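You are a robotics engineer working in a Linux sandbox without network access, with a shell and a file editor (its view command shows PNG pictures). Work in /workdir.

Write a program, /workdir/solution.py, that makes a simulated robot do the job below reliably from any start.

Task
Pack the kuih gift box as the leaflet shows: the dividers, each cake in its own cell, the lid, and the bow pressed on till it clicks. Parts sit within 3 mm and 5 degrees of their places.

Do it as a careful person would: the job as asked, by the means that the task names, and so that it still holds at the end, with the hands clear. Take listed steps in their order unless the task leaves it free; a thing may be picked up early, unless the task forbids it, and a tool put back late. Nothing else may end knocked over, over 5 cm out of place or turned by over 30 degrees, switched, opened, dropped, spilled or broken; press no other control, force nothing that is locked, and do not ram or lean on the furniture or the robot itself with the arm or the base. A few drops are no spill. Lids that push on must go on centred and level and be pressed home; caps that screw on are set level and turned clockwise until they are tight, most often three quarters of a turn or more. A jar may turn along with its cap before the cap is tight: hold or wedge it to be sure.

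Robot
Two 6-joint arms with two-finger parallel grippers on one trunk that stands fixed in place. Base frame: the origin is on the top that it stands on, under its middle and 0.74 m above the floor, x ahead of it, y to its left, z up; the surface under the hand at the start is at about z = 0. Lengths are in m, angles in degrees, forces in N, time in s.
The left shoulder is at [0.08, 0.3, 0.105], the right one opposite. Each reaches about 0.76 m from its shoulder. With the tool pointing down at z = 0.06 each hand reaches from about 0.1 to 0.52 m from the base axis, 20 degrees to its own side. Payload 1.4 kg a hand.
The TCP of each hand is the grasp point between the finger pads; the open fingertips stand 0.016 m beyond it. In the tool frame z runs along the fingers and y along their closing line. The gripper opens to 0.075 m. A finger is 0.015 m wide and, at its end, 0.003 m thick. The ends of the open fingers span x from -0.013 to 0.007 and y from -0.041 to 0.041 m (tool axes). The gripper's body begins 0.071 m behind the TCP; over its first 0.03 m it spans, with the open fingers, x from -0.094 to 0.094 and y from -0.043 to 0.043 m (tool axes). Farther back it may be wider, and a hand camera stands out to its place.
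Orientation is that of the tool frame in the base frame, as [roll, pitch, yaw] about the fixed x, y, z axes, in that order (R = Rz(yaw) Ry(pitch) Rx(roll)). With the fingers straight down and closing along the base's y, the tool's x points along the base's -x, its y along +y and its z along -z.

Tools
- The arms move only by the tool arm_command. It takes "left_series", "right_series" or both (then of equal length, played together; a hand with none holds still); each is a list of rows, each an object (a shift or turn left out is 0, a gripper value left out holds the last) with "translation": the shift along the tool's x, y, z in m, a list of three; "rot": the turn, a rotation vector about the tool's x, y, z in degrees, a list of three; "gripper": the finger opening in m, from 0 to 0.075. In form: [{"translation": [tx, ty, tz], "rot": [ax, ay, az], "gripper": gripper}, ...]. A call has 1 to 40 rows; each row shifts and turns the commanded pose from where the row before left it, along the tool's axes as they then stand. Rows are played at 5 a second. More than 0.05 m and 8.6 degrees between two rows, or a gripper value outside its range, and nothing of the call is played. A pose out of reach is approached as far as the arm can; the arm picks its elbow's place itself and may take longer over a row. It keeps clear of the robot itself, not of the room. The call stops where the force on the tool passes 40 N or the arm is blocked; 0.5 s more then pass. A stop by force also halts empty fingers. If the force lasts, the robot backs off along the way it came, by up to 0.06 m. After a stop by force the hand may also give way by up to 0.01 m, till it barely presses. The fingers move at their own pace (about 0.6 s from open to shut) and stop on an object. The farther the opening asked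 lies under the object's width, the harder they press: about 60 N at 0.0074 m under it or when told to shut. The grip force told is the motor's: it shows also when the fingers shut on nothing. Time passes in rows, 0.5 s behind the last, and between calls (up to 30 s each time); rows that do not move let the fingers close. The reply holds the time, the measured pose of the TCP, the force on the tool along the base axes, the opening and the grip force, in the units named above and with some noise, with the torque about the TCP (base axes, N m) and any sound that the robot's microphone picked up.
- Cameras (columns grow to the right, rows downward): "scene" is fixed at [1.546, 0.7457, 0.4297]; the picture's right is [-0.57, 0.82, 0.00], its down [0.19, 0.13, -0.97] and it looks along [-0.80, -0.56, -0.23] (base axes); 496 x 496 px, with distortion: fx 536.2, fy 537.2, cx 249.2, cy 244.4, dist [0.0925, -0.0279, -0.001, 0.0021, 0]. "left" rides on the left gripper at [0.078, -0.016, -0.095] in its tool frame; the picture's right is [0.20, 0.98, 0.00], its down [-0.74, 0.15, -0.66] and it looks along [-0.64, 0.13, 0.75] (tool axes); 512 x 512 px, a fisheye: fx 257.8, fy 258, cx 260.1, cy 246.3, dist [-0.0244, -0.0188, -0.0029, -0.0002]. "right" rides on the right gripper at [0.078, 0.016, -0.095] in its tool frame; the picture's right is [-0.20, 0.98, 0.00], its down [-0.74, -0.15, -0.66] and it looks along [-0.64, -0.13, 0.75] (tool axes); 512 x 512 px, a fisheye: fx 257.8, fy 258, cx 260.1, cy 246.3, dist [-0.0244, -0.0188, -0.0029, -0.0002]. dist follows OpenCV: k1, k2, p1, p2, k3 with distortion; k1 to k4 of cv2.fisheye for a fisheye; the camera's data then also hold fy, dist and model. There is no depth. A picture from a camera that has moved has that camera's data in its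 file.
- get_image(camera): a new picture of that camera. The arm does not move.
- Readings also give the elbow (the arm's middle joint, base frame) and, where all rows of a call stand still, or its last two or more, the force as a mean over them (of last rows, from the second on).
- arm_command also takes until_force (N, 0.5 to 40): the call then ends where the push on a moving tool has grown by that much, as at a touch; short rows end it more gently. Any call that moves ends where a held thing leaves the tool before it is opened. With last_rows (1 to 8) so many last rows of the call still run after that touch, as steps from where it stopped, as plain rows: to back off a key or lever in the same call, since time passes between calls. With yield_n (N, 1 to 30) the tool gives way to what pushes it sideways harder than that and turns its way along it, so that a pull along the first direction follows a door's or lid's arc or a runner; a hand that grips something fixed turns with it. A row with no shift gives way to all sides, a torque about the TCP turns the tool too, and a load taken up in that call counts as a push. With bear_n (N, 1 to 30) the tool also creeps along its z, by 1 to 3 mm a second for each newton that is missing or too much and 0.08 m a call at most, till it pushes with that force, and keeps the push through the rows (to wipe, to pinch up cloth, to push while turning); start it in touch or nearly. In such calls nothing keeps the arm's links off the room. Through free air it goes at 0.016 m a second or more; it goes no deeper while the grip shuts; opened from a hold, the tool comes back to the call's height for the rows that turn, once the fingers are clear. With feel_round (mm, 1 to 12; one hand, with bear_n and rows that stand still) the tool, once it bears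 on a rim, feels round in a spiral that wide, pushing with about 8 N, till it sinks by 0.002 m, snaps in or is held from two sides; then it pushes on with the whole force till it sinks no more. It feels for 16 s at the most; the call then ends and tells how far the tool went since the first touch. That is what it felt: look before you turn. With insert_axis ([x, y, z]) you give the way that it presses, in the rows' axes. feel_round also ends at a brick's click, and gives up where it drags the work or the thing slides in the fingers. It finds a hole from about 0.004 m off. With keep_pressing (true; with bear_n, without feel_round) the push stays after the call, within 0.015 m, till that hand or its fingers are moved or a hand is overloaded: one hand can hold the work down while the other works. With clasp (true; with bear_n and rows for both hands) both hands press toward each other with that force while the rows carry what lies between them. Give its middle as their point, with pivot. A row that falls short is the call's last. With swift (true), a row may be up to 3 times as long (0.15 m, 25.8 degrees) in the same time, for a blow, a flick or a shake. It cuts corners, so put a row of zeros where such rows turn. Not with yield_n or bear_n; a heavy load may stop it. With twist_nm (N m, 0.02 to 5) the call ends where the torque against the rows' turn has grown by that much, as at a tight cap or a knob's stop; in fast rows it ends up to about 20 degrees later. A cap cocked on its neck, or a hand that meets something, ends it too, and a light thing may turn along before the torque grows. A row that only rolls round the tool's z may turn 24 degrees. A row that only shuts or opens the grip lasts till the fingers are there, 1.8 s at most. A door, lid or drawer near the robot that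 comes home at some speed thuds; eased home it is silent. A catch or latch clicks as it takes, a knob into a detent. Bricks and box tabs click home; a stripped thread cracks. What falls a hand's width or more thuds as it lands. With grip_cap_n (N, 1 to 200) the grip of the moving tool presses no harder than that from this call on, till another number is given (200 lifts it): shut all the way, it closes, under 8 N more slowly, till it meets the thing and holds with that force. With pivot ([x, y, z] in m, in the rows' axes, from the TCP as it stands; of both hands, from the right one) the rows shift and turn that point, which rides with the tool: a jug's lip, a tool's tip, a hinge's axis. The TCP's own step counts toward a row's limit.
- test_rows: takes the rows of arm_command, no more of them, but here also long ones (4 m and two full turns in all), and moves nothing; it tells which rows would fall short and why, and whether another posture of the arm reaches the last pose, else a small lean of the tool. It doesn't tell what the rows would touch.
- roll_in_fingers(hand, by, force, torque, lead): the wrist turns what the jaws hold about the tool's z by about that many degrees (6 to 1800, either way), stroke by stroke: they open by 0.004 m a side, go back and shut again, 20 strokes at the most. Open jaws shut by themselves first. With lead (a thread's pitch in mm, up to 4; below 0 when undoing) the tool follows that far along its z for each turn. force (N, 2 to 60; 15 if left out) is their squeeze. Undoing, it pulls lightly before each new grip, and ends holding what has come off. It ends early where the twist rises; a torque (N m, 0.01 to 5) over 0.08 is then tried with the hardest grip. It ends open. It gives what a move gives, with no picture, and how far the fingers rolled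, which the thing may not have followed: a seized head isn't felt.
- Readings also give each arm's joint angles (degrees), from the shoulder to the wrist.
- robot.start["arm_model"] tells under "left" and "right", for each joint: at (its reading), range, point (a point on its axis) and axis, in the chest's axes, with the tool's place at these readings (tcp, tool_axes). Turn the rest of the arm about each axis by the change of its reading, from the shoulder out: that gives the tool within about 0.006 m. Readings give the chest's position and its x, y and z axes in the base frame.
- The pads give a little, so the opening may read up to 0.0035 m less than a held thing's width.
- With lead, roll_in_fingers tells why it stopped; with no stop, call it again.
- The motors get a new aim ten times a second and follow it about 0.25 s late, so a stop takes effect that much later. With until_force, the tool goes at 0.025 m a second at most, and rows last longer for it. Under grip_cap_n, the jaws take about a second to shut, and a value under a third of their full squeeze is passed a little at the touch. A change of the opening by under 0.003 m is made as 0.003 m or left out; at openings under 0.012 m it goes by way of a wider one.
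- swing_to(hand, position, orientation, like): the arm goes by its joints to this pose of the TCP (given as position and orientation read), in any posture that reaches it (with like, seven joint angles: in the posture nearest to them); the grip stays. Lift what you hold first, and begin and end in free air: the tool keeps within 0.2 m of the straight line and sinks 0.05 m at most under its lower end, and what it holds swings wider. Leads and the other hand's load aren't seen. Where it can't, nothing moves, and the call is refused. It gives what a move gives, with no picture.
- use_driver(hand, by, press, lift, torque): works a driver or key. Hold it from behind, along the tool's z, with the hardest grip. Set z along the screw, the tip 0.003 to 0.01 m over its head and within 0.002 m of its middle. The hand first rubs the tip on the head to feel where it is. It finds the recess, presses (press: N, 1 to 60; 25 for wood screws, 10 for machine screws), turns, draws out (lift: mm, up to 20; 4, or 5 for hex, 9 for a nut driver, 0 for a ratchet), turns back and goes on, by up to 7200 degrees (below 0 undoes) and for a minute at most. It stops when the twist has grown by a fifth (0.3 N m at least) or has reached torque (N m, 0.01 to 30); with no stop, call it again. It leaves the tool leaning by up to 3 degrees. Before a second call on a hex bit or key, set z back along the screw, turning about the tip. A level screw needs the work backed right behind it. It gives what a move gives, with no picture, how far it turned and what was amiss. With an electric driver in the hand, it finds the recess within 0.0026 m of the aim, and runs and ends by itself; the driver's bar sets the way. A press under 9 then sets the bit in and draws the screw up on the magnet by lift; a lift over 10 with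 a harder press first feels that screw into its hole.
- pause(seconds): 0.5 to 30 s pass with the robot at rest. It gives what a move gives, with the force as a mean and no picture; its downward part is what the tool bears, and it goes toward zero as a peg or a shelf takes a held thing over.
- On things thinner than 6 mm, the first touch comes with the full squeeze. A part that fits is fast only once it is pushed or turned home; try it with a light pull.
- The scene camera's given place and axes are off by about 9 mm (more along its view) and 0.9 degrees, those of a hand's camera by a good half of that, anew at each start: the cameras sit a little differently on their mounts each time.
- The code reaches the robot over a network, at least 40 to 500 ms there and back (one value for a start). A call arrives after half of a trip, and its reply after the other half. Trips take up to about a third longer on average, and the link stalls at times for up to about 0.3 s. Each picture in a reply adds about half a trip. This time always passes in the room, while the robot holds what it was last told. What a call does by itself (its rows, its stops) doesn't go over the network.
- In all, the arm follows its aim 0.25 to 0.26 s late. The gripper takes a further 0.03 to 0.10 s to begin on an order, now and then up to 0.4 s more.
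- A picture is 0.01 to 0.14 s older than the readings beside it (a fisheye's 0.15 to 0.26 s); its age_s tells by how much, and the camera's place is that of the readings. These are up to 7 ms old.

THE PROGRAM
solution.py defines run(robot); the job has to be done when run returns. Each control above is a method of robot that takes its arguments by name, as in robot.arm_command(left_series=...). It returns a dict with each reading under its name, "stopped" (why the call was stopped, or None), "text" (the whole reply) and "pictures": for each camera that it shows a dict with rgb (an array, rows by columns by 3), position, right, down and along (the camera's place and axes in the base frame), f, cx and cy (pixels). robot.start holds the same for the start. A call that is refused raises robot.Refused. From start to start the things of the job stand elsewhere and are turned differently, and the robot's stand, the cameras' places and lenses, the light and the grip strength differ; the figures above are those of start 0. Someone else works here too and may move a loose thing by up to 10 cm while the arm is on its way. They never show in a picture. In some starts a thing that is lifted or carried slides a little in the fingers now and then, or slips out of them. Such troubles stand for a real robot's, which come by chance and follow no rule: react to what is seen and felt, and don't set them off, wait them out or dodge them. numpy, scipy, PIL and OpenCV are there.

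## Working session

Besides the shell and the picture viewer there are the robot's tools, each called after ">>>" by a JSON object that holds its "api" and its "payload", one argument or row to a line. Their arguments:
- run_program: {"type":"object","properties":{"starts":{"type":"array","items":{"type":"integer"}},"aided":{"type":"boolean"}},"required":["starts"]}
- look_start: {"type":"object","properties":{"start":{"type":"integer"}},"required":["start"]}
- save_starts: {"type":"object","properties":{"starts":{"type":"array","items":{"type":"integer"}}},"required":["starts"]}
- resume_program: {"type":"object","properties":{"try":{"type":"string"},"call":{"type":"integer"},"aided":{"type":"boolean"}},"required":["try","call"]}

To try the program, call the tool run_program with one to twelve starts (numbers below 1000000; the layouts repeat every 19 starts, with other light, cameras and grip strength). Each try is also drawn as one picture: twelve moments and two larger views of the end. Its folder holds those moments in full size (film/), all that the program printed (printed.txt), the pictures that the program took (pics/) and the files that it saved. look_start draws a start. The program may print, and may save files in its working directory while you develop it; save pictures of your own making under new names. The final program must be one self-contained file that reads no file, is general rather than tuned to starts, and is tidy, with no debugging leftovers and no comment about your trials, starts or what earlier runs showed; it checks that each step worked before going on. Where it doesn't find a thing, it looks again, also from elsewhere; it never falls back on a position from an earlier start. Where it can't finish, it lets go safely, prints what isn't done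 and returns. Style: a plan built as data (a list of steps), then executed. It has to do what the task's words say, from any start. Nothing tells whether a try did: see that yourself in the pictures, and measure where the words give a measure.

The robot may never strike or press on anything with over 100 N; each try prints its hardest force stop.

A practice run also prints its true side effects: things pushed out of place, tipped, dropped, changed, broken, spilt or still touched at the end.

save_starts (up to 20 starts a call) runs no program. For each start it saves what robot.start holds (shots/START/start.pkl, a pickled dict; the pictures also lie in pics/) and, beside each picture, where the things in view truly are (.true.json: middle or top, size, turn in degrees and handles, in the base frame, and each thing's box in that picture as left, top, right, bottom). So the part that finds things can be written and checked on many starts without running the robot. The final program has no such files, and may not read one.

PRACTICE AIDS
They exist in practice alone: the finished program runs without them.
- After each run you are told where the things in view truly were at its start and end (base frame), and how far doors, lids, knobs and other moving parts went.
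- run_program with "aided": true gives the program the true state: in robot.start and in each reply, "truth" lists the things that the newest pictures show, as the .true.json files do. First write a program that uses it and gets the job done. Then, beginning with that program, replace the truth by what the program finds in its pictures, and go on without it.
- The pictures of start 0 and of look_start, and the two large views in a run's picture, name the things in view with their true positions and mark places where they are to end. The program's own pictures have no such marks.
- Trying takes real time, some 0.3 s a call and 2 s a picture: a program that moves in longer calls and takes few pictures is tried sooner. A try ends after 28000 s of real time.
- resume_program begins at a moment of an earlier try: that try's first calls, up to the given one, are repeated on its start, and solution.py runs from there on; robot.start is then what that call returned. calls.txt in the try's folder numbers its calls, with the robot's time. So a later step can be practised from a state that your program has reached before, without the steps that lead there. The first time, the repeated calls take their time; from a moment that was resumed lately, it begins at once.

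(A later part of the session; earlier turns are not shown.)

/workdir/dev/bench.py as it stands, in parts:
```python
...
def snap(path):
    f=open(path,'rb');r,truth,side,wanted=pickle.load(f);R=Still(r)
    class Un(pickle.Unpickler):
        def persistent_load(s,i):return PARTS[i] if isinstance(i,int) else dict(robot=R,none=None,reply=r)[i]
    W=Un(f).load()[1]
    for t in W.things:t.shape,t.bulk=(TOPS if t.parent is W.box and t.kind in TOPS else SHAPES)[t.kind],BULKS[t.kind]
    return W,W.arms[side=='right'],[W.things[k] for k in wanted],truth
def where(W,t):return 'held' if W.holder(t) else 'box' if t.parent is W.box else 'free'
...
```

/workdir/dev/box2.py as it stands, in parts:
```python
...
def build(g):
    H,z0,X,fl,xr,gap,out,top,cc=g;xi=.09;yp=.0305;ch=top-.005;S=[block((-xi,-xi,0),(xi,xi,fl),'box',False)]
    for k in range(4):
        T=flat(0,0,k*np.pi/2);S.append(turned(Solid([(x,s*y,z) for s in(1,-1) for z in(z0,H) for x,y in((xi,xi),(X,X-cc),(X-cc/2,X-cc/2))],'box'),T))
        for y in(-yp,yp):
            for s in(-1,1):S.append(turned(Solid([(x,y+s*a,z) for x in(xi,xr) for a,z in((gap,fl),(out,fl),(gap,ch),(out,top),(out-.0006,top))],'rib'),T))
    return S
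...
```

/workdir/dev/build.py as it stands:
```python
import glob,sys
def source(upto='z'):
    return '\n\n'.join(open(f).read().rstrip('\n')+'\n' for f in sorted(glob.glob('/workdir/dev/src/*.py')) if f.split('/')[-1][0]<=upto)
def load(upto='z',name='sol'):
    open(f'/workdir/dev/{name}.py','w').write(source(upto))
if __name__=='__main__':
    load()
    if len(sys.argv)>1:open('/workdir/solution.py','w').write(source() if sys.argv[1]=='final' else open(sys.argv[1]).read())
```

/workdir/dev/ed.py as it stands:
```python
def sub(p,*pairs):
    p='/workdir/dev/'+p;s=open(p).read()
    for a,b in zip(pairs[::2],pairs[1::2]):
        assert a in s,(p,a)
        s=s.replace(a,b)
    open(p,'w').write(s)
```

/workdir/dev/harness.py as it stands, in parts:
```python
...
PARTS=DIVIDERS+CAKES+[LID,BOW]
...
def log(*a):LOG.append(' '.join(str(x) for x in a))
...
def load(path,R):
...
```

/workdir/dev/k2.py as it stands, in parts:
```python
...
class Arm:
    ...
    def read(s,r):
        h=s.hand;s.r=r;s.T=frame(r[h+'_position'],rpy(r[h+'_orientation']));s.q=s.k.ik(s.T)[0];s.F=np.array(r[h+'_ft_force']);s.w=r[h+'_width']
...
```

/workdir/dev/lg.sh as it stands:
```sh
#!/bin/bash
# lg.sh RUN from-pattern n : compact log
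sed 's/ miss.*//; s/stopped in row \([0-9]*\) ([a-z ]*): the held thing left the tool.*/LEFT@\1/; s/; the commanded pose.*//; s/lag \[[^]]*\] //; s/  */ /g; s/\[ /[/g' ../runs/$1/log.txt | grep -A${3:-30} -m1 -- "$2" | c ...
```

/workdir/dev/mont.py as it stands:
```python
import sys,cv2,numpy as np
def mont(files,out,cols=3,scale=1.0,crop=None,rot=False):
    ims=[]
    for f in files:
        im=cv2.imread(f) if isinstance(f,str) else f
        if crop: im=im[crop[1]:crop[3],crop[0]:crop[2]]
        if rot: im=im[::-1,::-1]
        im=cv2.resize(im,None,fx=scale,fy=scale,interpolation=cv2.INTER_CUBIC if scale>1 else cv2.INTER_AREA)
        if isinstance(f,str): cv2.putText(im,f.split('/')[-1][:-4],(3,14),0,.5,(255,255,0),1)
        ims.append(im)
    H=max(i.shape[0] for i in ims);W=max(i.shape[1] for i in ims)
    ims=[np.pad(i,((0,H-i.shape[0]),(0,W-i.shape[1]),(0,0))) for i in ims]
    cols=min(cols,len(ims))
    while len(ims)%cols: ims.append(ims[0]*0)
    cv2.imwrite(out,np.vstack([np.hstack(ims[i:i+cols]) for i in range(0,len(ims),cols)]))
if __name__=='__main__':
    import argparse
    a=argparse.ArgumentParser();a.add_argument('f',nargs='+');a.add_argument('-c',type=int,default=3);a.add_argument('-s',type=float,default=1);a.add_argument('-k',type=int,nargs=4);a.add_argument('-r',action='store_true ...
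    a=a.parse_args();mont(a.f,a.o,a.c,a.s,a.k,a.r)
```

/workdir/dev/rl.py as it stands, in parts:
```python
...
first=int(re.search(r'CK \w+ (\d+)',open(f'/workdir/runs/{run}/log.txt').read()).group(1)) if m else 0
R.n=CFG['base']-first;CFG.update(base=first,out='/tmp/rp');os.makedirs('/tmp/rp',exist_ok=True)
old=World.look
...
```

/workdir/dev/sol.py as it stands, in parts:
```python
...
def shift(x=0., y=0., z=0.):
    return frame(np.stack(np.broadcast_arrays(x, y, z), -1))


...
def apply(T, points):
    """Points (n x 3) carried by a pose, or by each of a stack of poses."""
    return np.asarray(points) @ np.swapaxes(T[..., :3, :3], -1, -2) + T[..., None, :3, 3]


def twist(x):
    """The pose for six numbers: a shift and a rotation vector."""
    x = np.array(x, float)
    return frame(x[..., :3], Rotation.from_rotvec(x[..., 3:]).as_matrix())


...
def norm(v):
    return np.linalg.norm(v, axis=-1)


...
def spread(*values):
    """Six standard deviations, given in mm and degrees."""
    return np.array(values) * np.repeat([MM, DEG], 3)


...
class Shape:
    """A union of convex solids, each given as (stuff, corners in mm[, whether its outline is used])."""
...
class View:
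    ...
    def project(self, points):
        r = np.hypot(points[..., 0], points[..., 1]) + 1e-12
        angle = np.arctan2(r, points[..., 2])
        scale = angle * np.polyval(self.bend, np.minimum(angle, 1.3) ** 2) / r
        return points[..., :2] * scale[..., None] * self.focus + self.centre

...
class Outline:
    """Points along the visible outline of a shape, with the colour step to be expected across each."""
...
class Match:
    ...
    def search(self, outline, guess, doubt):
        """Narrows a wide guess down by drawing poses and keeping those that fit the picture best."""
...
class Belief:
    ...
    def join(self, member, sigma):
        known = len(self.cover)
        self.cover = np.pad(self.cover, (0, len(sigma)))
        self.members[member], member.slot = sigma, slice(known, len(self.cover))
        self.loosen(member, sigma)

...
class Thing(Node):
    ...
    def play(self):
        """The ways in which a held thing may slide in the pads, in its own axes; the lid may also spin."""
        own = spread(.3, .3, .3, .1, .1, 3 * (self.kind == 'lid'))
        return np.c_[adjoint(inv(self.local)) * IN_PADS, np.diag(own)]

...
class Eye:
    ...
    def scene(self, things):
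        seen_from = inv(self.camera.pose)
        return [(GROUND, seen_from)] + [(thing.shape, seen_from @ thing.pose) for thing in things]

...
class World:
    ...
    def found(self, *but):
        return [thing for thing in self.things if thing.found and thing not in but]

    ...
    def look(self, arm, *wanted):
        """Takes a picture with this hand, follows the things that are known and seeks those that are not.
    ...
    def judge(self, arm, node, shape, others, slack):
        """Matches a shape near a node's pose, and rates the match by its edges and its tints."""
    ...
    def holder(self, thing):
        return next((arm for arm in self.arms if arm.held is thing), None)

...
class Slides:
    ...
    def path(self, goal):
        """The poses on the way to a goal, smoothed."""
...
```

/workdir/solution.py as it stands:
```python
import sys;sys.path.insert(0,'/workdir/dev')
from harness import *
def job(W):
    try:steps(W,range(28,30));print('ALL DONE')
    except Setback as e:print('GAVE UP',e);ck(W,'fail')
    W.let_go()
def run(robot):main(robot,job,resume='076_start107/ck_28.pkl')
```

```bash
cd /workdir/dev; W=165 ./lg.sh 079_start107 "CK 28" 150 | sed -n '26,125p' | sed 's/ g[0-9.]* $//'
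```

```text
 431 t756 r 3 p [350.3 241.2 79.8] F [4.2 6.3 0.2] w14.8
 432 t758 r 3 p [350.4 241.3 77.9] F [3.5 5.6 -0.1] w14.8
 433 t759 r 3 p [350.3 241.1 79.4] F [1.5 2. -1.4] w14.8
 434 t760 r 3 p [351.2 241.2 82.3] F [-3.4 -4.6 -3.4] w14.8
 435 t762 r 3 p [351.9 242.7 80.4] F [0.4 0.5 -1.1] w14.8
 436 t764 r 6 p [351.4 241.7 67.1] F [6.1 8.6 0.9] w14.8
 437 t765 r 3 p [351.8 242.9 62.1] F [4.3 6.4 2.5] w14.8
 438 t766 r 3 p [352.3 243.4 61.2] F [2.8 4.3 2.5] w14.8
 439 t768 r 3 p [352.1 243.6 60.7] F [2.7 4.7 5.6] w14.8
 440 t769 r 3 p [351.9 243.6 60.4] F [2.5 2.6 8.2] w14.8
 441 t771 r 3 p [351.6 243.8 59.8] F [0.5 0.3 9.6] w14.8
 442 t772 r 3 p [351.5 244. 59.2] F [-0.2 -1.4 10.6] w14.8
 443 t773 r 3 p [351.1 244.3 59. ] F [-1.6 -3.6 11.9] w14.8
 444 t775 r 3 p [350.4 244.6 58.2] F [-2. -4.4 11.7] w14.8
 445 t776 r 3 p [350.3 244.6 57.8] F [-1.5 -5. 14. ] w14.8
 446 t778 r 3 p [350.4 244.7 57.2] F [-4.4 -9.1 13.8] w14.8
 447 t779 r 3 p [350.4 244.6 56.8] F [-2.4 -6.5 15. ] w14.8
 448 t780 r 4 p [351. 243.9 60.2] F [-4.9 -7.5 -2.6] w14.8
 449 t782 r 2 p [352. 245.8 61.7] F [-0.2 -0.2 -0.3] w27.8
 450 t784 r 8 p [354.5 248.8 117.3] F [-0.3 -1.1 -2. ] w27.8
look 130 right lid:63,89/1565/3501/123 
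SITS lid True [-1. -2.5 -1. ] 0.6 0.0
CK 29 451
STEP press the bow on till it clicks
WAY bow left 1.4 tilt 35 at [5.1 -0. 28.5]
 452 t791 r 27 p [205.9 -431. 311.4] F [1.3 0.3 0.2] w27.8
 453 t797 l 26 p [366.9 -203.4 82.3] F [-4.4 7.4 -2.6] w62.4
look 131 left bow:93,95/208/2883/114 
 455 t800 l 7 p [372.2 -212.6 41.1] F [-7. 9.9 -2.1] w62.4
look 132 left bow:87,92/250/3977/109 
 457 t802 l 4 p [371.3 -214.9 25. ] F [1.8 -2.9 0.4] w62.4
 458 t804 l 3 p [371.2 -214.7 25. ] F [-0.3 1. -0.4] w62.4
 459 t805 l 3 p [371.5 -215.5 28.3] F [-2.8 4.3 -1.2] w62.4
 460 t806 l 2 p [371.6 -215.5 28.4] F [1.1 -1.8 0.5] w52.5
 461 t810 l 5 p [371.7 -216.9 28.9] F [1. -0.9 0.7] w33.5
 462 t812 l 10 p [364.3 -202.8 79.4] F [-2.4 2.9 -2.9] w33.5
look 133 left bow:76,90/164/3027/110 inhand [12.3 -0. 26.3 -171.6 0. 54.2]
 464 t814 r 3 p [207.9 -432.3 312.1] F [-1.7 -0.8 -3.5] w27.8
 465 t820 l 25 p [351.2 252.4 122.7] F [2.8 -1. 1.3] w33.5
look 134 left bow:87,96/170/3018/88 lid:75,92/1425/3701/107 inhand [12.3 -0. 26.4 -171.6 -0. 54.3]
 467 t823 l 5 p [348.8 253.7 98. ] F [-3.5 -0.9 -2.7] w44.7
look 135 left bow:74,92/204/4015/97 lid:74,91/1518/3903/98 inhand [12.3 -0. 26.4 -171.6 -0. 54.3]
 469 t825 l 3 p [348.9 253.7 96.4] F [-0. -1. 1.6] w45.0
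 470 t827 l 3 p [348.8 254.2 93.2] F [1.1 0.2 2. ] w45.0
 471 t828 l 3 p [347.9 253.9 92.2] F [3. 1. 0.5] w45.0
 472 t830 l 3 p [347.1 253.8 92.2] F [-1.2 0.8 -1.7] w45.0
look 136 left bow:78,91/206/4055/94 lid:72,92/1494/3925/92 inhand [12.2 -0. 26.4 -171.6 -0. 54.3]
 474 t832 l 3 p [348.1 253.5 91.3] F [1.9 1.1 1.3] w45.0
 475 t833 l 3 p [347.9 253.4 90.7] F [1.4 0.8 1. ] w45.0
 476 t834 l 3 p [347. 254.6 90. ] F [0.3 -0. 0. ] w45.0
 477 t836 l 3 p [346.8 253.2 88.4] F [-2.6 -0.5 -1.4] w45.0
 478 t837 l 3 p [347.7 254.6 90. ] F [1.6 0.2 -0.6] w45.0
 479 t839 l 7 p [353.3 253.1 85.1] F [-1.1 1. 4.1] w45.0
SETBACK the bow is caught on its way down
 480 t841 l 4 p [353.3 253.1 85.1] F [-0.3 0.2 4.3] w45.0
 481 t843 l 9 p [352.2 253.5 133.9] F [0.2 0.1 -1.6] w45.0
WAY bow left 0.1 tilt 35 at [5.2 -0. 28.7]
 482 t845 l 3 p [347.9 253.7 123.6] F [1.9 0.8 1.9] w45.0
look 137 left bow:69,86/206/3938/93 lid:76,89/1435/3611/113 inhand [12.2 -0. 26.4 -171.5 0. 54.5]
 484 t847 l 5 p [347.2 253.8 95.5] F [0.1 -0.3 1.5] w45.0
look 138 left bow:67,86/208/4033/89 lid:73,93/1508/4254/94 inhand [12.1 -0. 26.4 -171.4 0. 54.7]
 486 t849 l 3 p [345.9 253.8 92.2] F [2.3 0.1 1. ] w45.0
 487 t851 l 3 p [346.9 253.5 92.8] F [0.5 0.4 -0.6] w45.0
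look 139 left bow:62,84/208/4029/90 lid:73,94/1496/4169/94 inhand [12.1 -0.1 26.4 -171.4 0. 54.8]
 489 t853 l 3 p [346.7 252.6 90.4] F [1. -0.4 1.7] w45.0
 490 t854 l 3 p [346.4 253.8 89.9] F [1.8 0.3 0.8] w45.0
 491 t856 l 7 p [352. 252.3 85.8] F [-0.1 0. 5.1] w45.0
SETBACK the bow is caught on its way down
 492 t858 l 4 p [352. 252.3 85.8] F [-1.2 0.1 5. ] w45.0
 493 t860 l 9 p [351.8 252.3 134.3] F [0.2 0.4 -0.8] w45.0
WAY bow left 0.1 tilt 35 at [5.5 -0. 28.5]
 494 t862 l 3 p [348.4 254.2 121.2] F [1.4 -1.2 1.5] w45.0
look 140 left bow:61,73/218/3974/94 lid:74,89/1436/3406/110 inhand [12.1 -0.1 26.3 -171.4 0. 54.8]
 496 t864 l 5 p [346.7 254.4 96.6] F [0. 0.2 0.5] w45.0
look 141 left bow:61,68/212/3971/90 lid:73,93/1493/4017/99 inhand [12.1 -0.1 26.3 -171.4 0. 54.8]
 498 t866 l 3 p [345.4 254.7 93.1] F [2.1 -1.1 0.8] w45.0
 499 t868 l 3 p [345.1 254.5 92.5] F [0.6 0.5 0.9] w45.0
 500 t869 l 3 p [345.2 254.8 92.1] F [-0.5 -0.3 1. ] w45.0
 501 t871 l 3 p [345. 255.5 91.1] F [-2.1 0.6 -1.4] w45.0
 502 t872 l 3 p [345.3 255. 92.3] F [0.2 -0.7 -0.4] w45.0
look 142 left bow:58,71/216/3957/91 lid:72,94/1499/4369/96 inhand [12.8 -0.3 23.5 -168.4 -0. 63.3]
 504 t875 l 7 p [345.8 255.5 90.3] F [3. -0.3 1.2] w45.0
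 505 t876 l 3 p [345.8 256.1 88. ] F [-0.4 0.1 1.5] w45.0
 506 t878 l 3 p [345.9 255.2 87.1] F [1.1 -0.1 0.1] w45.0
 507 t880 l 6 p [355.2 254.1 85.3] F [-0.5 0. 4.2] w44.7
SETBACK the bow is caught on its way down
 508 t881 l 4 p [355.2 254.1 85.3] F [-0.6 -0.3 3.9] w44.7
 509 t884 l 9 p [355. 254.9 135.1] F [0.1 0. -1.2] w44.7
WAY bow left 0.2 tilt 41 at [5.9 -0.3 26.1]
 510 t885 l 3 p [347.6 255. 121.1] F [0.3 0.5 1.9] w44.7
look 143 left bow:53,73/216/3871/98 lid:77,88/1440/3786/105 inhand [12.1 -0.2 23.1 -170. -0.1 58.9]
 512 t888 l 5 p [348.3 255.5 93. ] F [-0.1 0.3 1.2] w44.7
look 144 left bow:47,74/208/4244/91 lid:73,92/1529/4341/92 inhand [12.2 -0.2 23.1 170.1 0.2 -58.6]
 514 t890 l 3 p [348. 254.5 88.9] F [-0.3 0.6 1.2] w44.7
 515 t891 l 3 p [348.5 253.7 90.3] F [2.2 -0. 0.8] w44.7
 516 t893 l 3 p [347.3 254.7 89.2] F [-0.2 -0.3 -0.9] w44.7
 517 t894 l 3 p [348.3 254.9 90.6] F [-2.6 0.3 -1.7] w44.7
look 145 left bow:45,60/212/4176/89 lid:74,92/1524/4514/86 inhand [12.2 -0.2 23. 170.2 0.2 -58.3]
 519 t896 l 3 p [349. 253.9 87.1] F [-1.4 -0.3 0.9] w44.7
 520 t898 l 3 p [348.9 253.9 87.5] F [2.2 0. -0. ] w44.7
```

```bash
cd /workdir/dev; ls ../runs/079_start107 | head -5; ls ../runs/079_start107/pics | head -3; python3 mont.py ../runs/079_start107/L132.jpg ../runs/079_start107/L133.jpg ../runs/079_start107/L136.jpg ../runs/079_start107/L139.jpg ../runs/079_start107/L141.jpg ../runs/079_start107/L145.jpg -c 3 -s 2 -k 150 170 380 400
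```

```text
L124.jpg
L125.jpg
L126.jpg
L127.jpg
L128.jpg
460_left.json
460_left.png
464_right.json
```

View /workdir/dev/v.png

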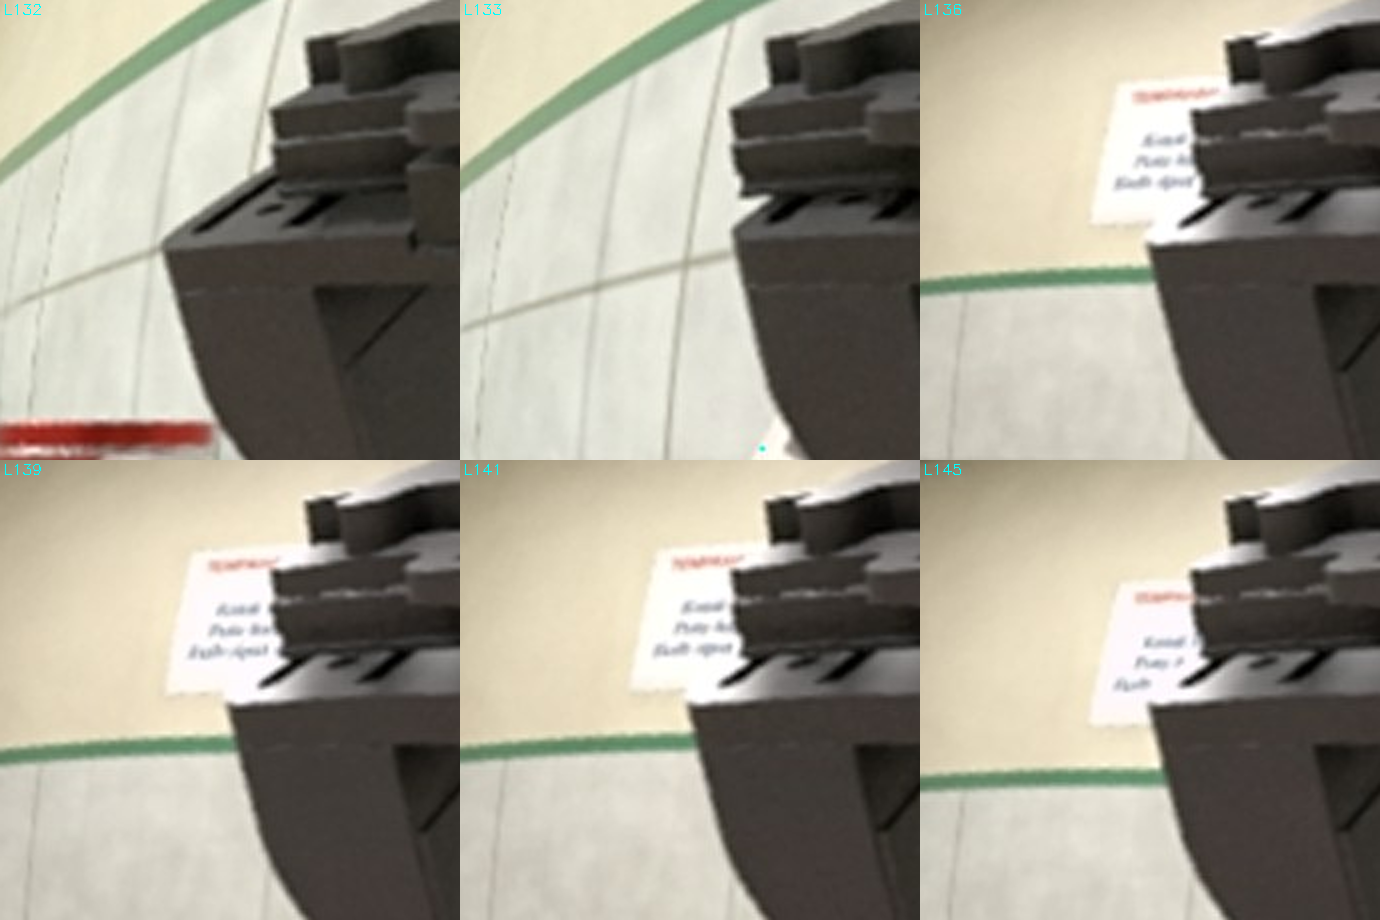

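```bash
cd /workdir/dev; python3 -c "
import cv2;print(cv2.imread('../runs/079_start107/L136.jpg').shape)"; python3 mont.py ../runs/079_start107/L132.jpg ../runs/079_start107/L133.jpg ../runs/079_start107/L136.jpg ../runs/079_start107/L139.jpg ../runs/079_start107/L141.jpg ../runs/079_start107/L145.jpg -c 3 -s 1.1 -k 300 400 720 820
```

```text
(1024, 1024, 3)
```

View /workdir/dev/v.png

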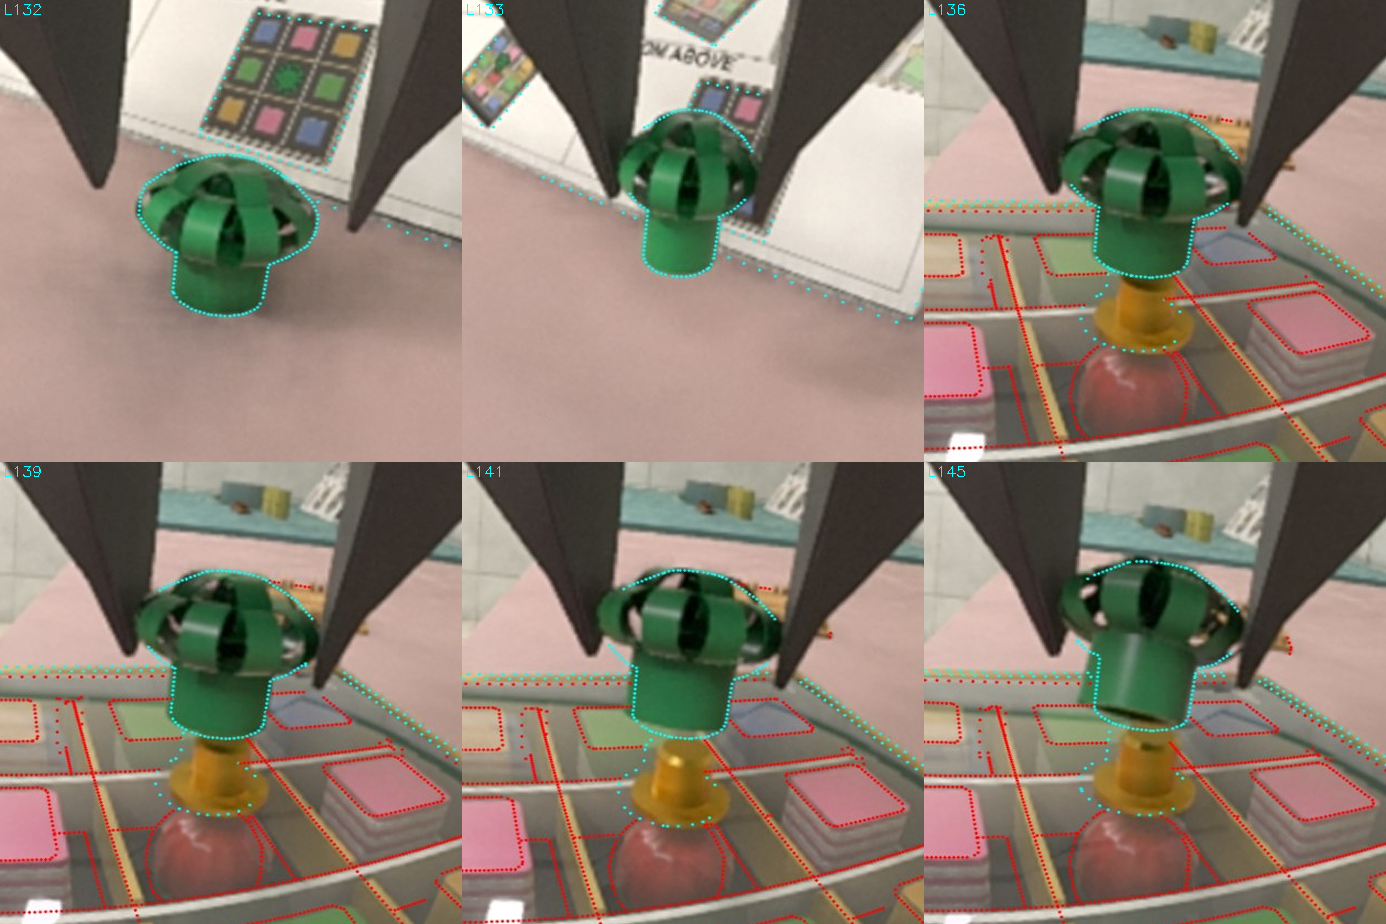

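```bash
cd /workdir/dev; python3 mont.py ../runs/079_start107/L136.jpg -c 1 -s 1.3 -k 0 500 1024 1024; sed -n '/^class Match/,$p' src/c_seeing.py
```

```text
class Match:
    """A shape's pose in a view, found from a guess with this covariance (as a twist in the shape's axes).

    offset is the twist from the guess, weight its information matrix, share the part of the outline that is seen
    in the expected colours, and crisp the part that is seen at all.
    """

    def __init__(self, view, shape, guess, doubt, scene):
        self.offset, self.weight = np.zeros(6), np.zeros((6, 6))
        self.share = self.crisp = self.length = 0.
        trace = lambda: Outline(view, shape, guess @ twist(self.offset), scene)
        outline, prior = trace(), np.linalg.inv(doubt)
        if len(outline.points) < 12:
            return
        self.search(outline, guess, doubt)
        for reach in (5, 4, 3, 2, 2):
            if reach in (5, 3):
                outline = trace()
            if len(outline.points) < 12:
                return
            edge, normal, trust = outline.seek(guess @ twist(self.offset), reach)
            poses = guess @ twist(self.offset + 1e-6 * np.eye(7, 6, -1))
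            misses = ((view.project(apply(poses, outline.points)) - edge) * normal).sum(-1)
            miss, J, step = misses[0], (misses[1:] - misses[0]).T / 1e-6, np.zeros(6)
            for width in np.array([3, 2, 1.5, 1, 1, 1]) * max(reach / 4, .7):
                w = trust / (1 + ((miss + J @ step) / width) ** 2) ** 2 * outline.gap / 10
                self.weight = J.T @ (J * w[:, None])
                step = -np.linalg.solve(self.weight + prior, J.T @ (w * miss) + prior @ self.offset)
            self.offset = self.offset + step
        self.share = np.average(trust * (abs(miss + J @ step) < 1.2), weights=PLAINNESS[outline.stuff, outline.back])
        self.crisp, self.length = outline.crispness(guess @ twist(self.offset)), len(miss) * outline.gap
        self.pull = prior @ self.offset + self.weight @ self.offset

    def search(self, outline, guess, doubt):
        """Narrows a wide guess down by drawing poses and keeping those that fit the picture best."""
        draws, prior, cloud = np.random.default_rng(0), np.linalg.inv(doubt), doubt
        for _ in range(5):
            offsets = self.offset + draws.normal(size=(500, 6)) @ np.linalg.cholesky(cloud).T * 1.3
            offsets[0] = self.offset
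            poses = guess @ twist(offsets)
            scatter = norm(outline.view.project(apply(poses[:40], outline.points[::5])).std(0)).mean()
            if scatter < 1.8:
                return
            score = outline.score(poses, np.clip(scatter / 5, 1.5, 4))
            best = offsets[np.argsort(.008 * (offsets @ prior * offsets).sum(1) - score)[:15]]
            self.offset = best[:3].mean(0) if scatter < 4 else best[0]
            cloud = .7 * np.cov(best.T) + .1 * cloud
```

View /workdir/dev/v.png

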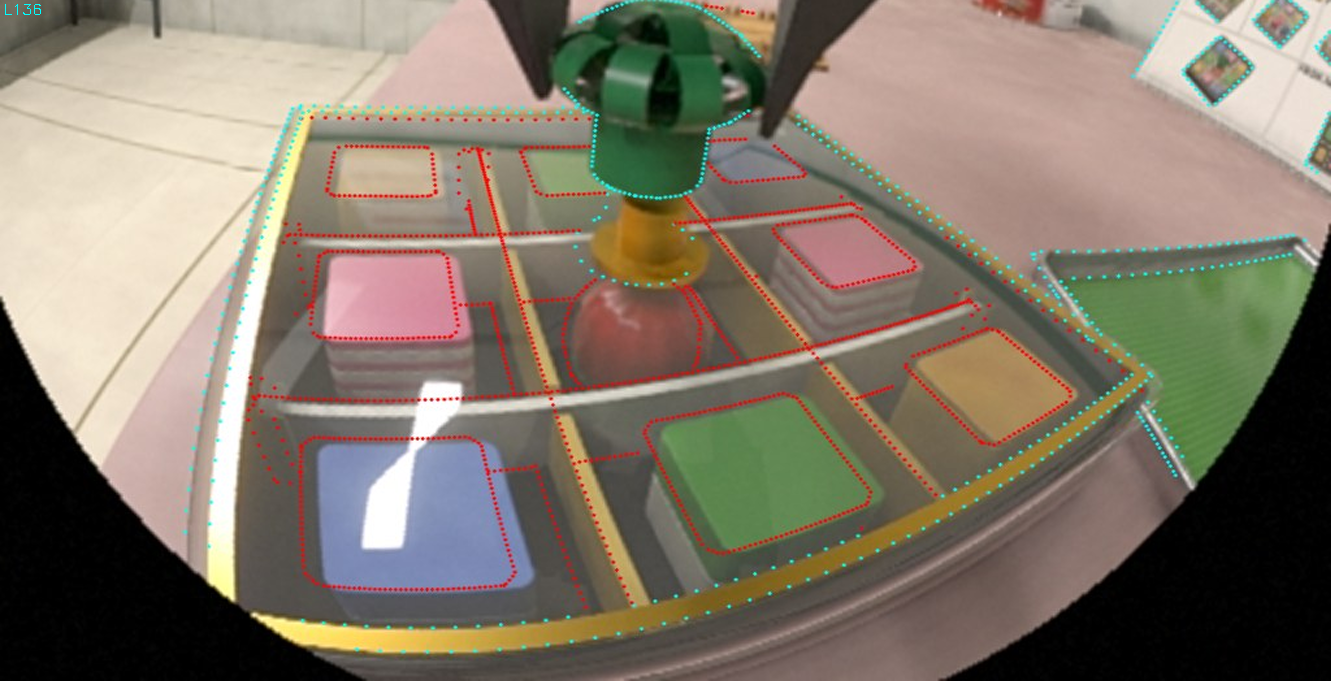

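```bash
cd /workdir/dev; cat snap.py b.sh bench.py | cut -c1-200; ls /tmp/snap* /workdir/snap* 2>/dev/null | head; cat rec.py
```

```text
"""snap.py RUN...: replays each step of a try and keeps the world as it was before every look at wanted things."""
from harness import *
os.makedirs('/workdir/snap',exist_ok=True);os.makedirs('/tmp/rp',exist_ok=True)
old=World.look;Packer.sits=Packer.sits.orig
for run in sys.argv[1:]:
    R=Replay(f'/workdir/runs/{run}/rec.pkl');count=0
    def look(W,arm,*w):
        global count
        if w and R.n<len(R.log) and R.log[R.n][0]=='get_image' and R.log[R.n][1]['camera']==arm.side:
            r=R.log[R.n][2];count+=1
            with open(f'/workdir/snap/{run}_{W.looks+1:03d}.pkl','wb') as f:
                pickle.dump((dict(pictures={arm.side:r['pictures'][arm.side]}),r.get('truth'),arm.side,[W.things.index(t) for t in w]),f);P(f).dump((0,W))
        return old(W,arm,*w)
    World.look=look
    for k in range(2,len(PLAN)):
        if not os.path.exists(f'/workdir/runs/{run}/ck_{k}.pkl'):continue
        W=load(f'/workdir/runs/{run}/ck_{k}.pkl',R);R.n=CFG['base'];CFG.update(base=0,out='/tmp/rp',draw=False);LOG.clear()
        try:W.persist(PLAN[k].job,*PLAN[k].details)
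        except (Replay.End,Setback) as e:pass
    print(run,count,flush=True)
#!/bin/bash
export OMP_NUM_THREADS=1 OPENBLAS_NUM_THREADS=1
python3 bench.py $1 0/2 "$2" $3 > /tmp/s1.txt 2>&1 & python3 bench.py $1 1/2 "$2" $3 > /tmp/s2.txt 2>&1; wait; cat /tmp/s1.txt /tmp/s2.txt | tail -5; python3 ba.py $1 1
"""bench.py OUT PART/PARTS [pattern] [neg]: looks again at kept snapshots with the current code."""
from harness import *
import glob,zlib
NAMES=dict(bow='bow',lid='lid',box='gift box')
MID=dict(bow=.018,lid=.016,box=.019)
def miss(truth,kind,pose,vec=False):
    fam=kind.split()[-1];key=NAMES.get(kind) or (kind if fam=='divider' else kind.split()[0])
    c=[x for x in truth if key in x['name'] and (fam!='cake' or 'cake' in x['name'])]
    if kind in('rack','tray','leaflet'):return np.nan
    est=apply(pose,[(0,0,MID.get(kind,.011 if fam=='divider' else .013 if 'red' in kind else .014))])[0]
    d=min([est-x['centre']-CUR['off'] for x in c]+[np.array([.5,0,0])],key=norm)
    if vec:return d
    if fam=='divider':d=d-.8*pose[:3,0]*(d@pose[:3,0])
    return norm(d)*1e3
class Still:
    Refused=Replay.Refused
    def __init__(s,r):s.r=s.start=r
    def get_image(s,camera):return s.r
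def snap(path):
    f=open(path,'rb');r,truth,side,wanted=pickle.load(f);R=Still(r)
    class Un(pickle.Unpickler):
        def persistent_load(s,i):return PARTS[i] if isinstance(i,int) else dict(robot=R,none=None,reply=r)[i]
    W=Un(f).load()[1]
    for t in W.things:t.shape,t.bulk=(TOPS if t.parent is W.box and t.kind in TOPS else SHAPES)[t.kind],BULKS[t.kind]
    return W,W.arms[side=='right'],[W.things[k] for k in wanted],truth
def where(W,t):return 'held' if W.holder(t) else 'box' if t.parent is W.box else 'free'
World.look=World.look.orig;judge=World.judge.orig;CUR={};JUD=[]
def j(W,arm,node,shape,others,slack):
    m=judge(W,arm,node,shape,others,slack);t=CUR['seek'] if node is W.probe else node;node.latest=dbg.Brief(m)
    if t in CUR['wanted'] and m.length>0:
        JUD.append(dict(snap=CUR['snap'],neg=CUR['neg'],kind=t.kind,where=where(W,t),probe=node is W.probe,share=m.share,crisp=m.crisp,length=m.length,area=m.area,agrees=m.agrees,merit=m.merit,
            err=miss(CUR['truth'],t.kind,node.pose@twist(m.offset)),moved=norm(m.offset[:3])*1e3,extra=EXTRA(arm,m,shape,inv(arm.camera.pose)@node.pose@twist(m.offset),others)))
    return m
EXTRA=lambda *a:None
World.judge=j;seek=World.seek
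def s(W,arm,thing,least):CUR['seek']=thing;return seek(W,arm,thing,least)
World.seek=s
def one(path,neg=False):
    W,arm,wanted,truth=snap(path);name=os.path.basename(path)[:-4];rng=np.random.default_rng(zlib.crc32(name.encode()))
    CUR['off']=0;ds=[miss(truth,t.kind,t.pose,True) for t in W.found() if t.family in('cake','box','bow','lid')];ds=[d for d in ds if norm(d)<.022]
    if ds:CUR['off']=np.median(ds,0)
    if neg:
        t=wanted[0]
        if t.parent not in (None,W.rack) and not W.holder(t):return W,arm,[]
        a=rng.uniform(0,7);d=rng.uniform(.015,.07);wanted=[t]
        if W.holder(t):
            if t.family=='divider':return W,arm,[]
            return W,arm,[]
        t.local=t.local@flat(d*np.cos(a),d*np.sin(a),rng.uniform(-.4,.4))
    CUR.update(snap=name,neg=neg,wanted=wanted,truth=truth);before=[t.pose for t in wanted];W.look(arm,*wanted)
    return W,arm,[dict(snap=name,neg=neg,kind=t.kind,where=where(W,t),seen=t.seen==W.looks,missed=t.missed,merit=t.merit,err=miss(truth,t.kind,t.pose),err0=miss(truth,t.kind,p),jump=norm((t.pose-p)[:3
def all_(out,part,pattern='*',neg=''):
    a,b=map(int,part.split('/'));res=[]
    for k,p in enumerate(sorted(glob.glob(f'/workdir/snap/{pattern}.pkl'))[a::b]):
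        res+=one(p)[2]
        if neg:res+=one(p,True)[2]
    pickle.dump((res,JUD),open(f'/tmp/{out}_{a}.pkl','wb'))
if __name__=='__main__':all_(*sys.argv[1:])
/workdir/snap:
064_start0_010.pkl
064_start0_011.pkl
064_start0_012.pkl
064_start0_013.pkl
064_start0_014.pkl
064_start0_015.pkl
064_start0_016.pkl
064_start0_017.pkl
064_start0_018.pkl
"""dev only: records every reply, so that a try can be replayed offline."""
import pickle,time,traceback,numpy as np,cv2
class Recorder:
    def __init__(s,robot):s.robot=robot;s.start=robot.start;s.Refused=robot.Refused;s.log=[];s.truth={}
    def __getattr__(s,name):
        def call(**kw):
            r=getattr(s.robot,name)(**kw);s.log.append((name,kw,r));return r
        return call
    def save(s):pickle.dump((s.start,s.log),open('rec.pkl','wb'))
class Replay:
    class Refused(Exception):pass
    class End(BaseException):pass
    def __init__(s,path):s.start,s.log=pickle.load(open(path,'rb'));s.n=0
    def __getattr__(s,name):
        def call(**kw):
            if s.n>=len(s.log) or s.log[s.n][0]!=name:raise Replay.End(s.n)
            s.n+=1;return s.log[s.n-1][2]
        return call
```

```bash
cd /workdir/dev; ls ../snap | cut -d_ -f1 | uniq -c; cat > st.py <<'E'
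from bench import *
import bench
STUD=Shape(SHAPES['lid'].solids[-2:])
if not os.path.exists('/tmp/lidsnaps.pkl'):
    L=[]
    for p in sorted(glob.glob('/workdir/snap/*.pkl')):
        f=open(p,'rb');r,truth,side,wanted=pickle.load(f)
        if 4 in wanted:L.append(p)
    pickle.dump(L,open('/tmp/lidsnaps.pkl','wb'))
L=pickle.load(open('/tmp/lidsnaps.pkl','rb'));print(len(L));out=[]
for p in L:
    W,arm,wanted,truth=snap(p)
    for a in W.arms:a.merits=[]
    for t in W.things:t.period=PERIODS.get(t.kind,90)*DEG
    CUR.update(snap=p,neg=False,wanted=[],truth=truth);W.look(arm,*wanted);lid=W.lid
    m=judge(W,arm,lid,STUD,W.found(lid),spread(5,5,.3,.1,.1,.1) if not W.holder(lid) else lid.play())
    out.append((os.path.basename(p)[:-4],where(W,lid),W.bow.parent is W.box,lid.merit,m.share,m.crisp,m.agrees,m.length,m.area,m.merit,norm(m.offset[:3])*1e3))
pickle.dump(out,open('/tmp/st.pkl','wb'))
for w in('free','held','box'):
  for b in(False,True):
    X=np.array([o[3:] for o in out if o[1]==w and o[2]==b])
    if len(X):
        print(w,b,len(X));print(np.percentile(X*[100,100,100,100,1,1,100,1],[5,25,50,75,95],axis=0))
for o in out:
    if o[-1]>1.5 and o[-2]>.6:print(o[:3],np.array(o[3:])*[100,100,100,100,1,1,100,1])
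E
time python3 st.py
```

```text
    542 064
    582 065
    763 071
180
free False 92
[[  85.4   93.8   86.    85.2   85.1  386.2   89.7    0.2]
 [  87.7   98.6   93.    99.2  106.   699.3   94.2    0.3]
 [  88.2  100.    96.7  107.6  120.   837.4   95.     0.5]
 [  89.6  100.    98.4  116.4  134.5 1122.8   95.     0.7]
 [  93.5  100.   100.   126.   162.9 1552.8   95.     1.1]]
held False 38
[[  86.5   63.4   75.9   69.1   76.   968.4   71.     0.2]
 [  87.    76.4   86.8   74.7   88.  1034.    78.2    0.3]
 [  87.9   83.8   92.6   78.1   90.  1133.3   82.3    0.4]
 [  88.4   90.7   97.6   81.7  100.  1244.9   86.3    0.5]
 [  89.6   96.   100.    94.   108.  1426.5   90.6    0.7]]
box False 42
[[  84.7   15.4   50.3   63.6   78.  1115.7   54.     0.1]
 [  87.1   30.    76.2   77.8   88.5 1189.4   73.4    0.3]
 [  88.7   53.7   84.2   85.6   94.  1278.1   77.4    0.7]
 [  89.9   62.8   90.6   98.9  103.5 1340.7   85.     1.5]
 [  90.7   79.2   95.7  102.2  129.6 1497.2   87.9    7. ]]
box True 8
[[ 87.5   0.    0.    6.8   0.    1.8   0.    0. ]
 [ 88.1   0.    0.   24.2   0.    5.8   0.    0. ]
 [ 88.9   0.    0.   53.3   0.   12.1   0.    1.9]
 [ 90.9  19.4  17.1 143.9   9.   19.    0.    2.4]
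 [ 94.1  85.4  88.9 151.   37.3  23.8   0.    3.3]]
('064_start16_110', 'box', False) [  90.6   79.3   90.2  100.8   82.  1332.3   85.1    1.5]
('064_start3_180', 'box', False) [  86.5   53.7   78.6   72.9   84.  1281.4   70.7    2.2]
('064_start3_181', 'box', False) [  88.8   53.7   80.    81.1   70.  1115.3   75.6    2.5]
('065_start25_077', 'free', False) [ 83.7 100.   98.1 111.4 108.  789.2  95.    2.2]
('065_start25_078', 'free', False) [  82.9  100.    98.5   98.1  134.  1050.7   95.     1.6]
('071_start32_136', 'box', False) [  89.7   37.9   84.4   99.1   90.  1178.    82.2    1.6]
('071_start32_142', 'box', False) [  89.9   30.    89.1   98.6   92.  1176.7   84.6    1.8]
('071_start32_145', 'box', False) [  89.7   30.1   93.3   99.4   90.  1175.9   86.7    1.7]
real	0m59.881s
user	1m0.221s
sys	0m1.998s
```

```bash
cd /workdir/dev; cat > st2.py <<'E'
from bench import *
STUD=Shape(SHAPES['lid'].solids[-2:])
out=[o for o in pickle.load(open('/tmp/st.pkl','rb')) if o[1]=='box' and not o[2]]
out.sort(key=lambda o:-o[-1]);tiles=[]
for o in out[:12]+out[20:23]:
    W,arm,wanted,truth=snap(f'/workdir/snap/{o[0]}.pkl')
    for a in W.arms:a.merits=[]
    for t in W.things:t.period=PERIODS.get(t.kind,90)*DEG
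    CUR.update(snap='',neg=False,wanted=[],truth=truth);W.look(arm,*wanted);lid=W.lid
    m=judge(W,arm,lid,STUD,W.found(lid),spread(5,5,.3,.1,.1,.1))
    rgb=W.robot.r['pictures'][arm.side]['rgb'];P0=inv(arm.camera.pose)@lid.pose
    c=arm.view.project(apply(P0,[(0,0,.024)]))[0].round().astype(int);S=4
    im=cv2.resize(np.ascontiguousarray(rgb[c[1]-34:c[1]+34,c[0]-34:c[0]+34,::-1]),None,fx=S,fy=S,interpolation=cv2.INTER_CUBIC)
    for P,col in((P0,(255,255,0)),(P0@twist(m.offset),(255,0,255))):
        ol=Outline(arm.view,STUD,P,arm.scene(W.found(lid)))
        for p in arm.view.project(apply(P,ol.points)):cv2.circle(im,((p-c+34+.5)*S).astype(int).tolist(),1,col,-1)
    cv2.putText(im,'%s %.1f m%.0f'%(o[0].replace('start',''),o[-1],o[-2]*100),(2,12),0,.45,(255,255,255));tiles.append(im)
cv2.imwrite('v.png',np.vstack([np.hstack(tiles[k:k+5]) for k in range(0,15,5)]))
E
python3 st2.py
```

```text
(no output)
```

View /workdir/dev/v.png

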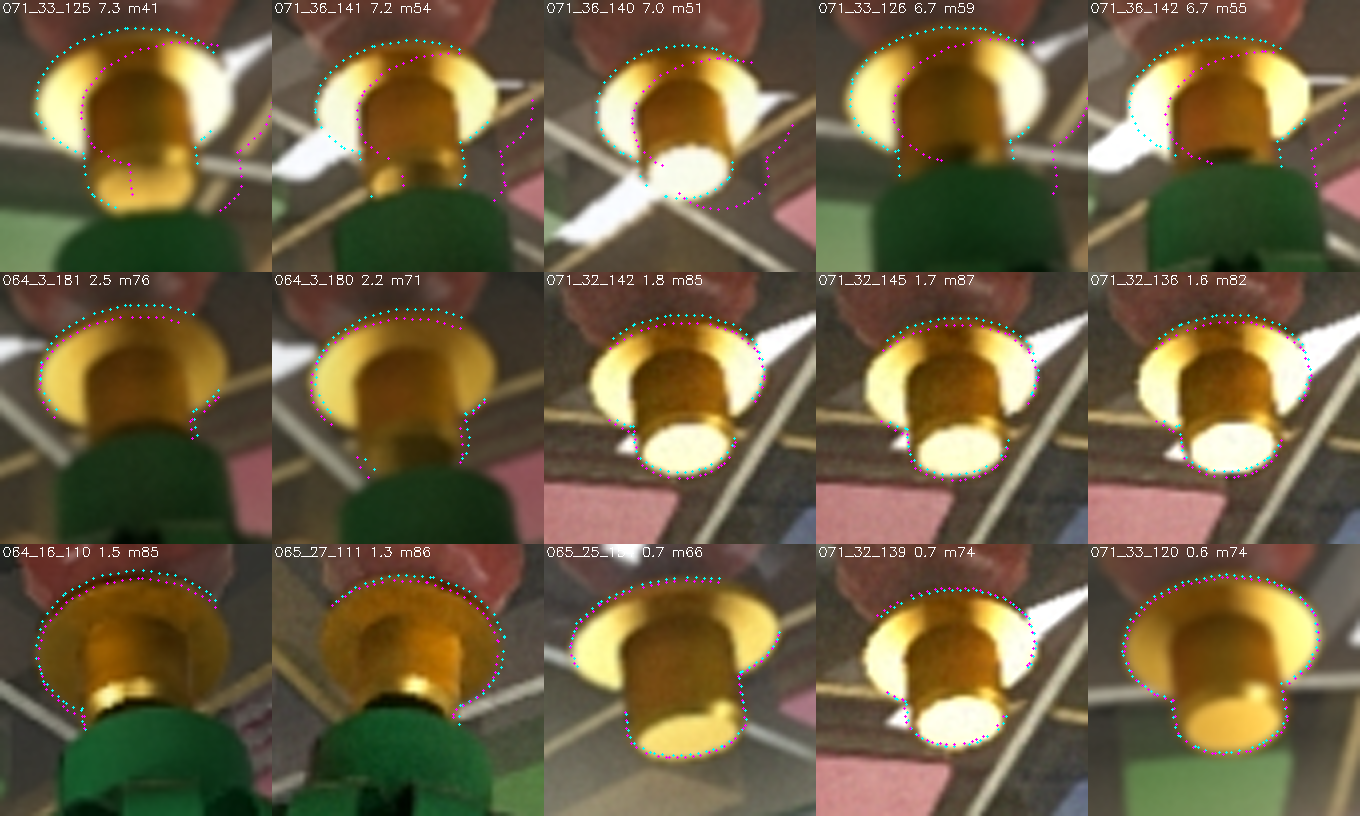

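```bash
cd /workdir/dev; python3 - <<'E'
from ed import sub
sub('snap.py',"    for k in range(2,len(PLAN)):","    import re;first=int(re.search(r'CK \\w+ (\\d+)',open(f'/workdir/runs/{run}/log.txt').read()).group(1))\n    for k in range(int(os.environ.get('K0',2)),len(PLAN)):","R.n=CFG['base'];","R.n=CFG['base']-first;")
sub('bench.py',"    return W,W.arms[side=='right']","    for a in W.arms:a.merits=[]\n    for t in W.things:t.period=PERIODS.get(t.kind,90)*DEG\n    return W,W.arms[side=='right']")
E
K0=28 python3 snap.py 079_start107 076_start106 076_start107 076_start109 076_start48 076_start56 074_start105
cat > lp.py <<'E'
"""lp.py PART/PARTS [thing index]: shifts the belief about the lid by some mm and sees whether a look brings it back."""
from bench import *
K=int(sys.argv[2]) if len(sys.argv)>2 else 4;a,b=map(int,sys.argv[1].split('/'));cache=f'/tmp/snaps{K}.pkl'
if not os.path.exists(cache):pickle.dump([p for p in sorted(glob.glob('/workdir/snap/*.pkl')) if K in pickle.load(open(p,'rb'))[3]],open(cache,'wb'))
L=pickle.load(open(cache,'rb'));out=[];L=L[::max(len(L)//200,1)]
for p in L[a::b]:
    rng=np.random.default_rng(zlib.crc32(p.encode()));rel=[]
    for d in(0,.0025,.004,.006):
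        W,arm,wanted,truth=snap(p);t=W.things[K];an=rng.uniform(0,7);t.local=t.local@shift(d*np.cos(an),d*np.sin(an));before=inv(arm.camera.pose)@t.pose
        CUR.update(snap='',neg=False,wanted=[],truth=truth);W.things=[x for x in W.things];W.look(arm,*wanted);rel.append(inv(arm.camera.pose)@t.pose)
        if not d:first=before
    out.append((os.path.basename(p)[:-4],where(W,t),norm((rel[0]-first)[:3,3])*1e3,*[norm((r-rel[0])[:3,3])*1e3 for r in rel[1:]]))
pickle.dump(out,open(f'/tmp/lp_{a}.pkl','wb'))
E
cat > lp.sh <<'E'
#!/bin/bash
export OMP_NUM_THREADS=1 OPENBLAS_NUM_THREADS=1
python3 build.py; [ -e /tmp/snaps${1:-4}.pkl ] || python3 lp.py 9999/2 $1; python3 lp.py 0/2 $1 & python3 lp.py 1/2 $1; wait
python3 - <<'F'
import pickle,numpy as np
np.set_printoptions(precision=1,suppress=True)
o=sum([pickle.load(open(f'/tmp/lp_{k}.pkl','rb')) for k in(0,1)],[])
for w in('free','held','box'):
    X=np.array([x[2:] for x in o if x[1]==w])
    if len(X):print(w,len(X),'median',np.median(X,0),'>1.5mm',(X>1.5).sum(0),'>3',(X>3).sum(0))
print(' '.join('%s:%.1f'%(x[0].replace('start',''),x[2]) for x in sorted(o) if x[2]>2.5))
F
E
chmod +x lp.sh; time ./lp.sh
```

```text
Setback: the bow is caught on its way down
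Setback: the bow is caught on its way down
Setback: the bow is caught on its way down
Setback: the bow is caught on its way down
Setback: the bow is not seen
Setback: the bow does not sit right
Setback: the bow is not where it was
079_start107 36
076_start106 16
076_start107 7
076_start109 16
076_start48 16
076_start56 16
Setback: the bow is caught on its way down
074_start105 19
free 106 median [1.4 0.3 0.2 0.3] >1.5mm [49  2  4  9] >3 [26  0  1  5]
held 66 median [0.1 1.2 1.5 1.1] >1.5mm [ 0 22 33 29] >3 [ 0  0 20 20]
box 102 median [0.6 0.3 0.2 0.2] >1.5mm [19  5  2 11] >3 [ 4  3  1 10]
064_0_057:4.2 064_10_068:4.5 064_10_070:10.3 064_3_069:3.3 064_3_071:70.8 064_3_146:2.9 064_3_179:2.5 065_23_071:2.6 065_23_073:4.1 065_24_058:5.3 065_24_060:5.3 065_25_068:2.7 065_25_070:97.1 065_25_073:97.8 065_25_076:80.4 065_25_079:87.8 065_25_136:2.6 065_25_138:86.9 065_25_141:71.8 065_25_144:68.3 065_25_147:45.5 071_31_060:5.4 071_32_060:5.7 071_32_062:14.3 071_33_052:6.9 071_33_054:7.7 071_34_059:10.5 071_34_061:3.7 071_34_067:19.7 071_36_057:6.1 071_36_059:3.8 076_106_126:4.0 076_107_130:4.4 079_107_130:3.9 079_107_134:3.1
real	3m0.018s
user	5m43.740s
sys	0m6.720s
```

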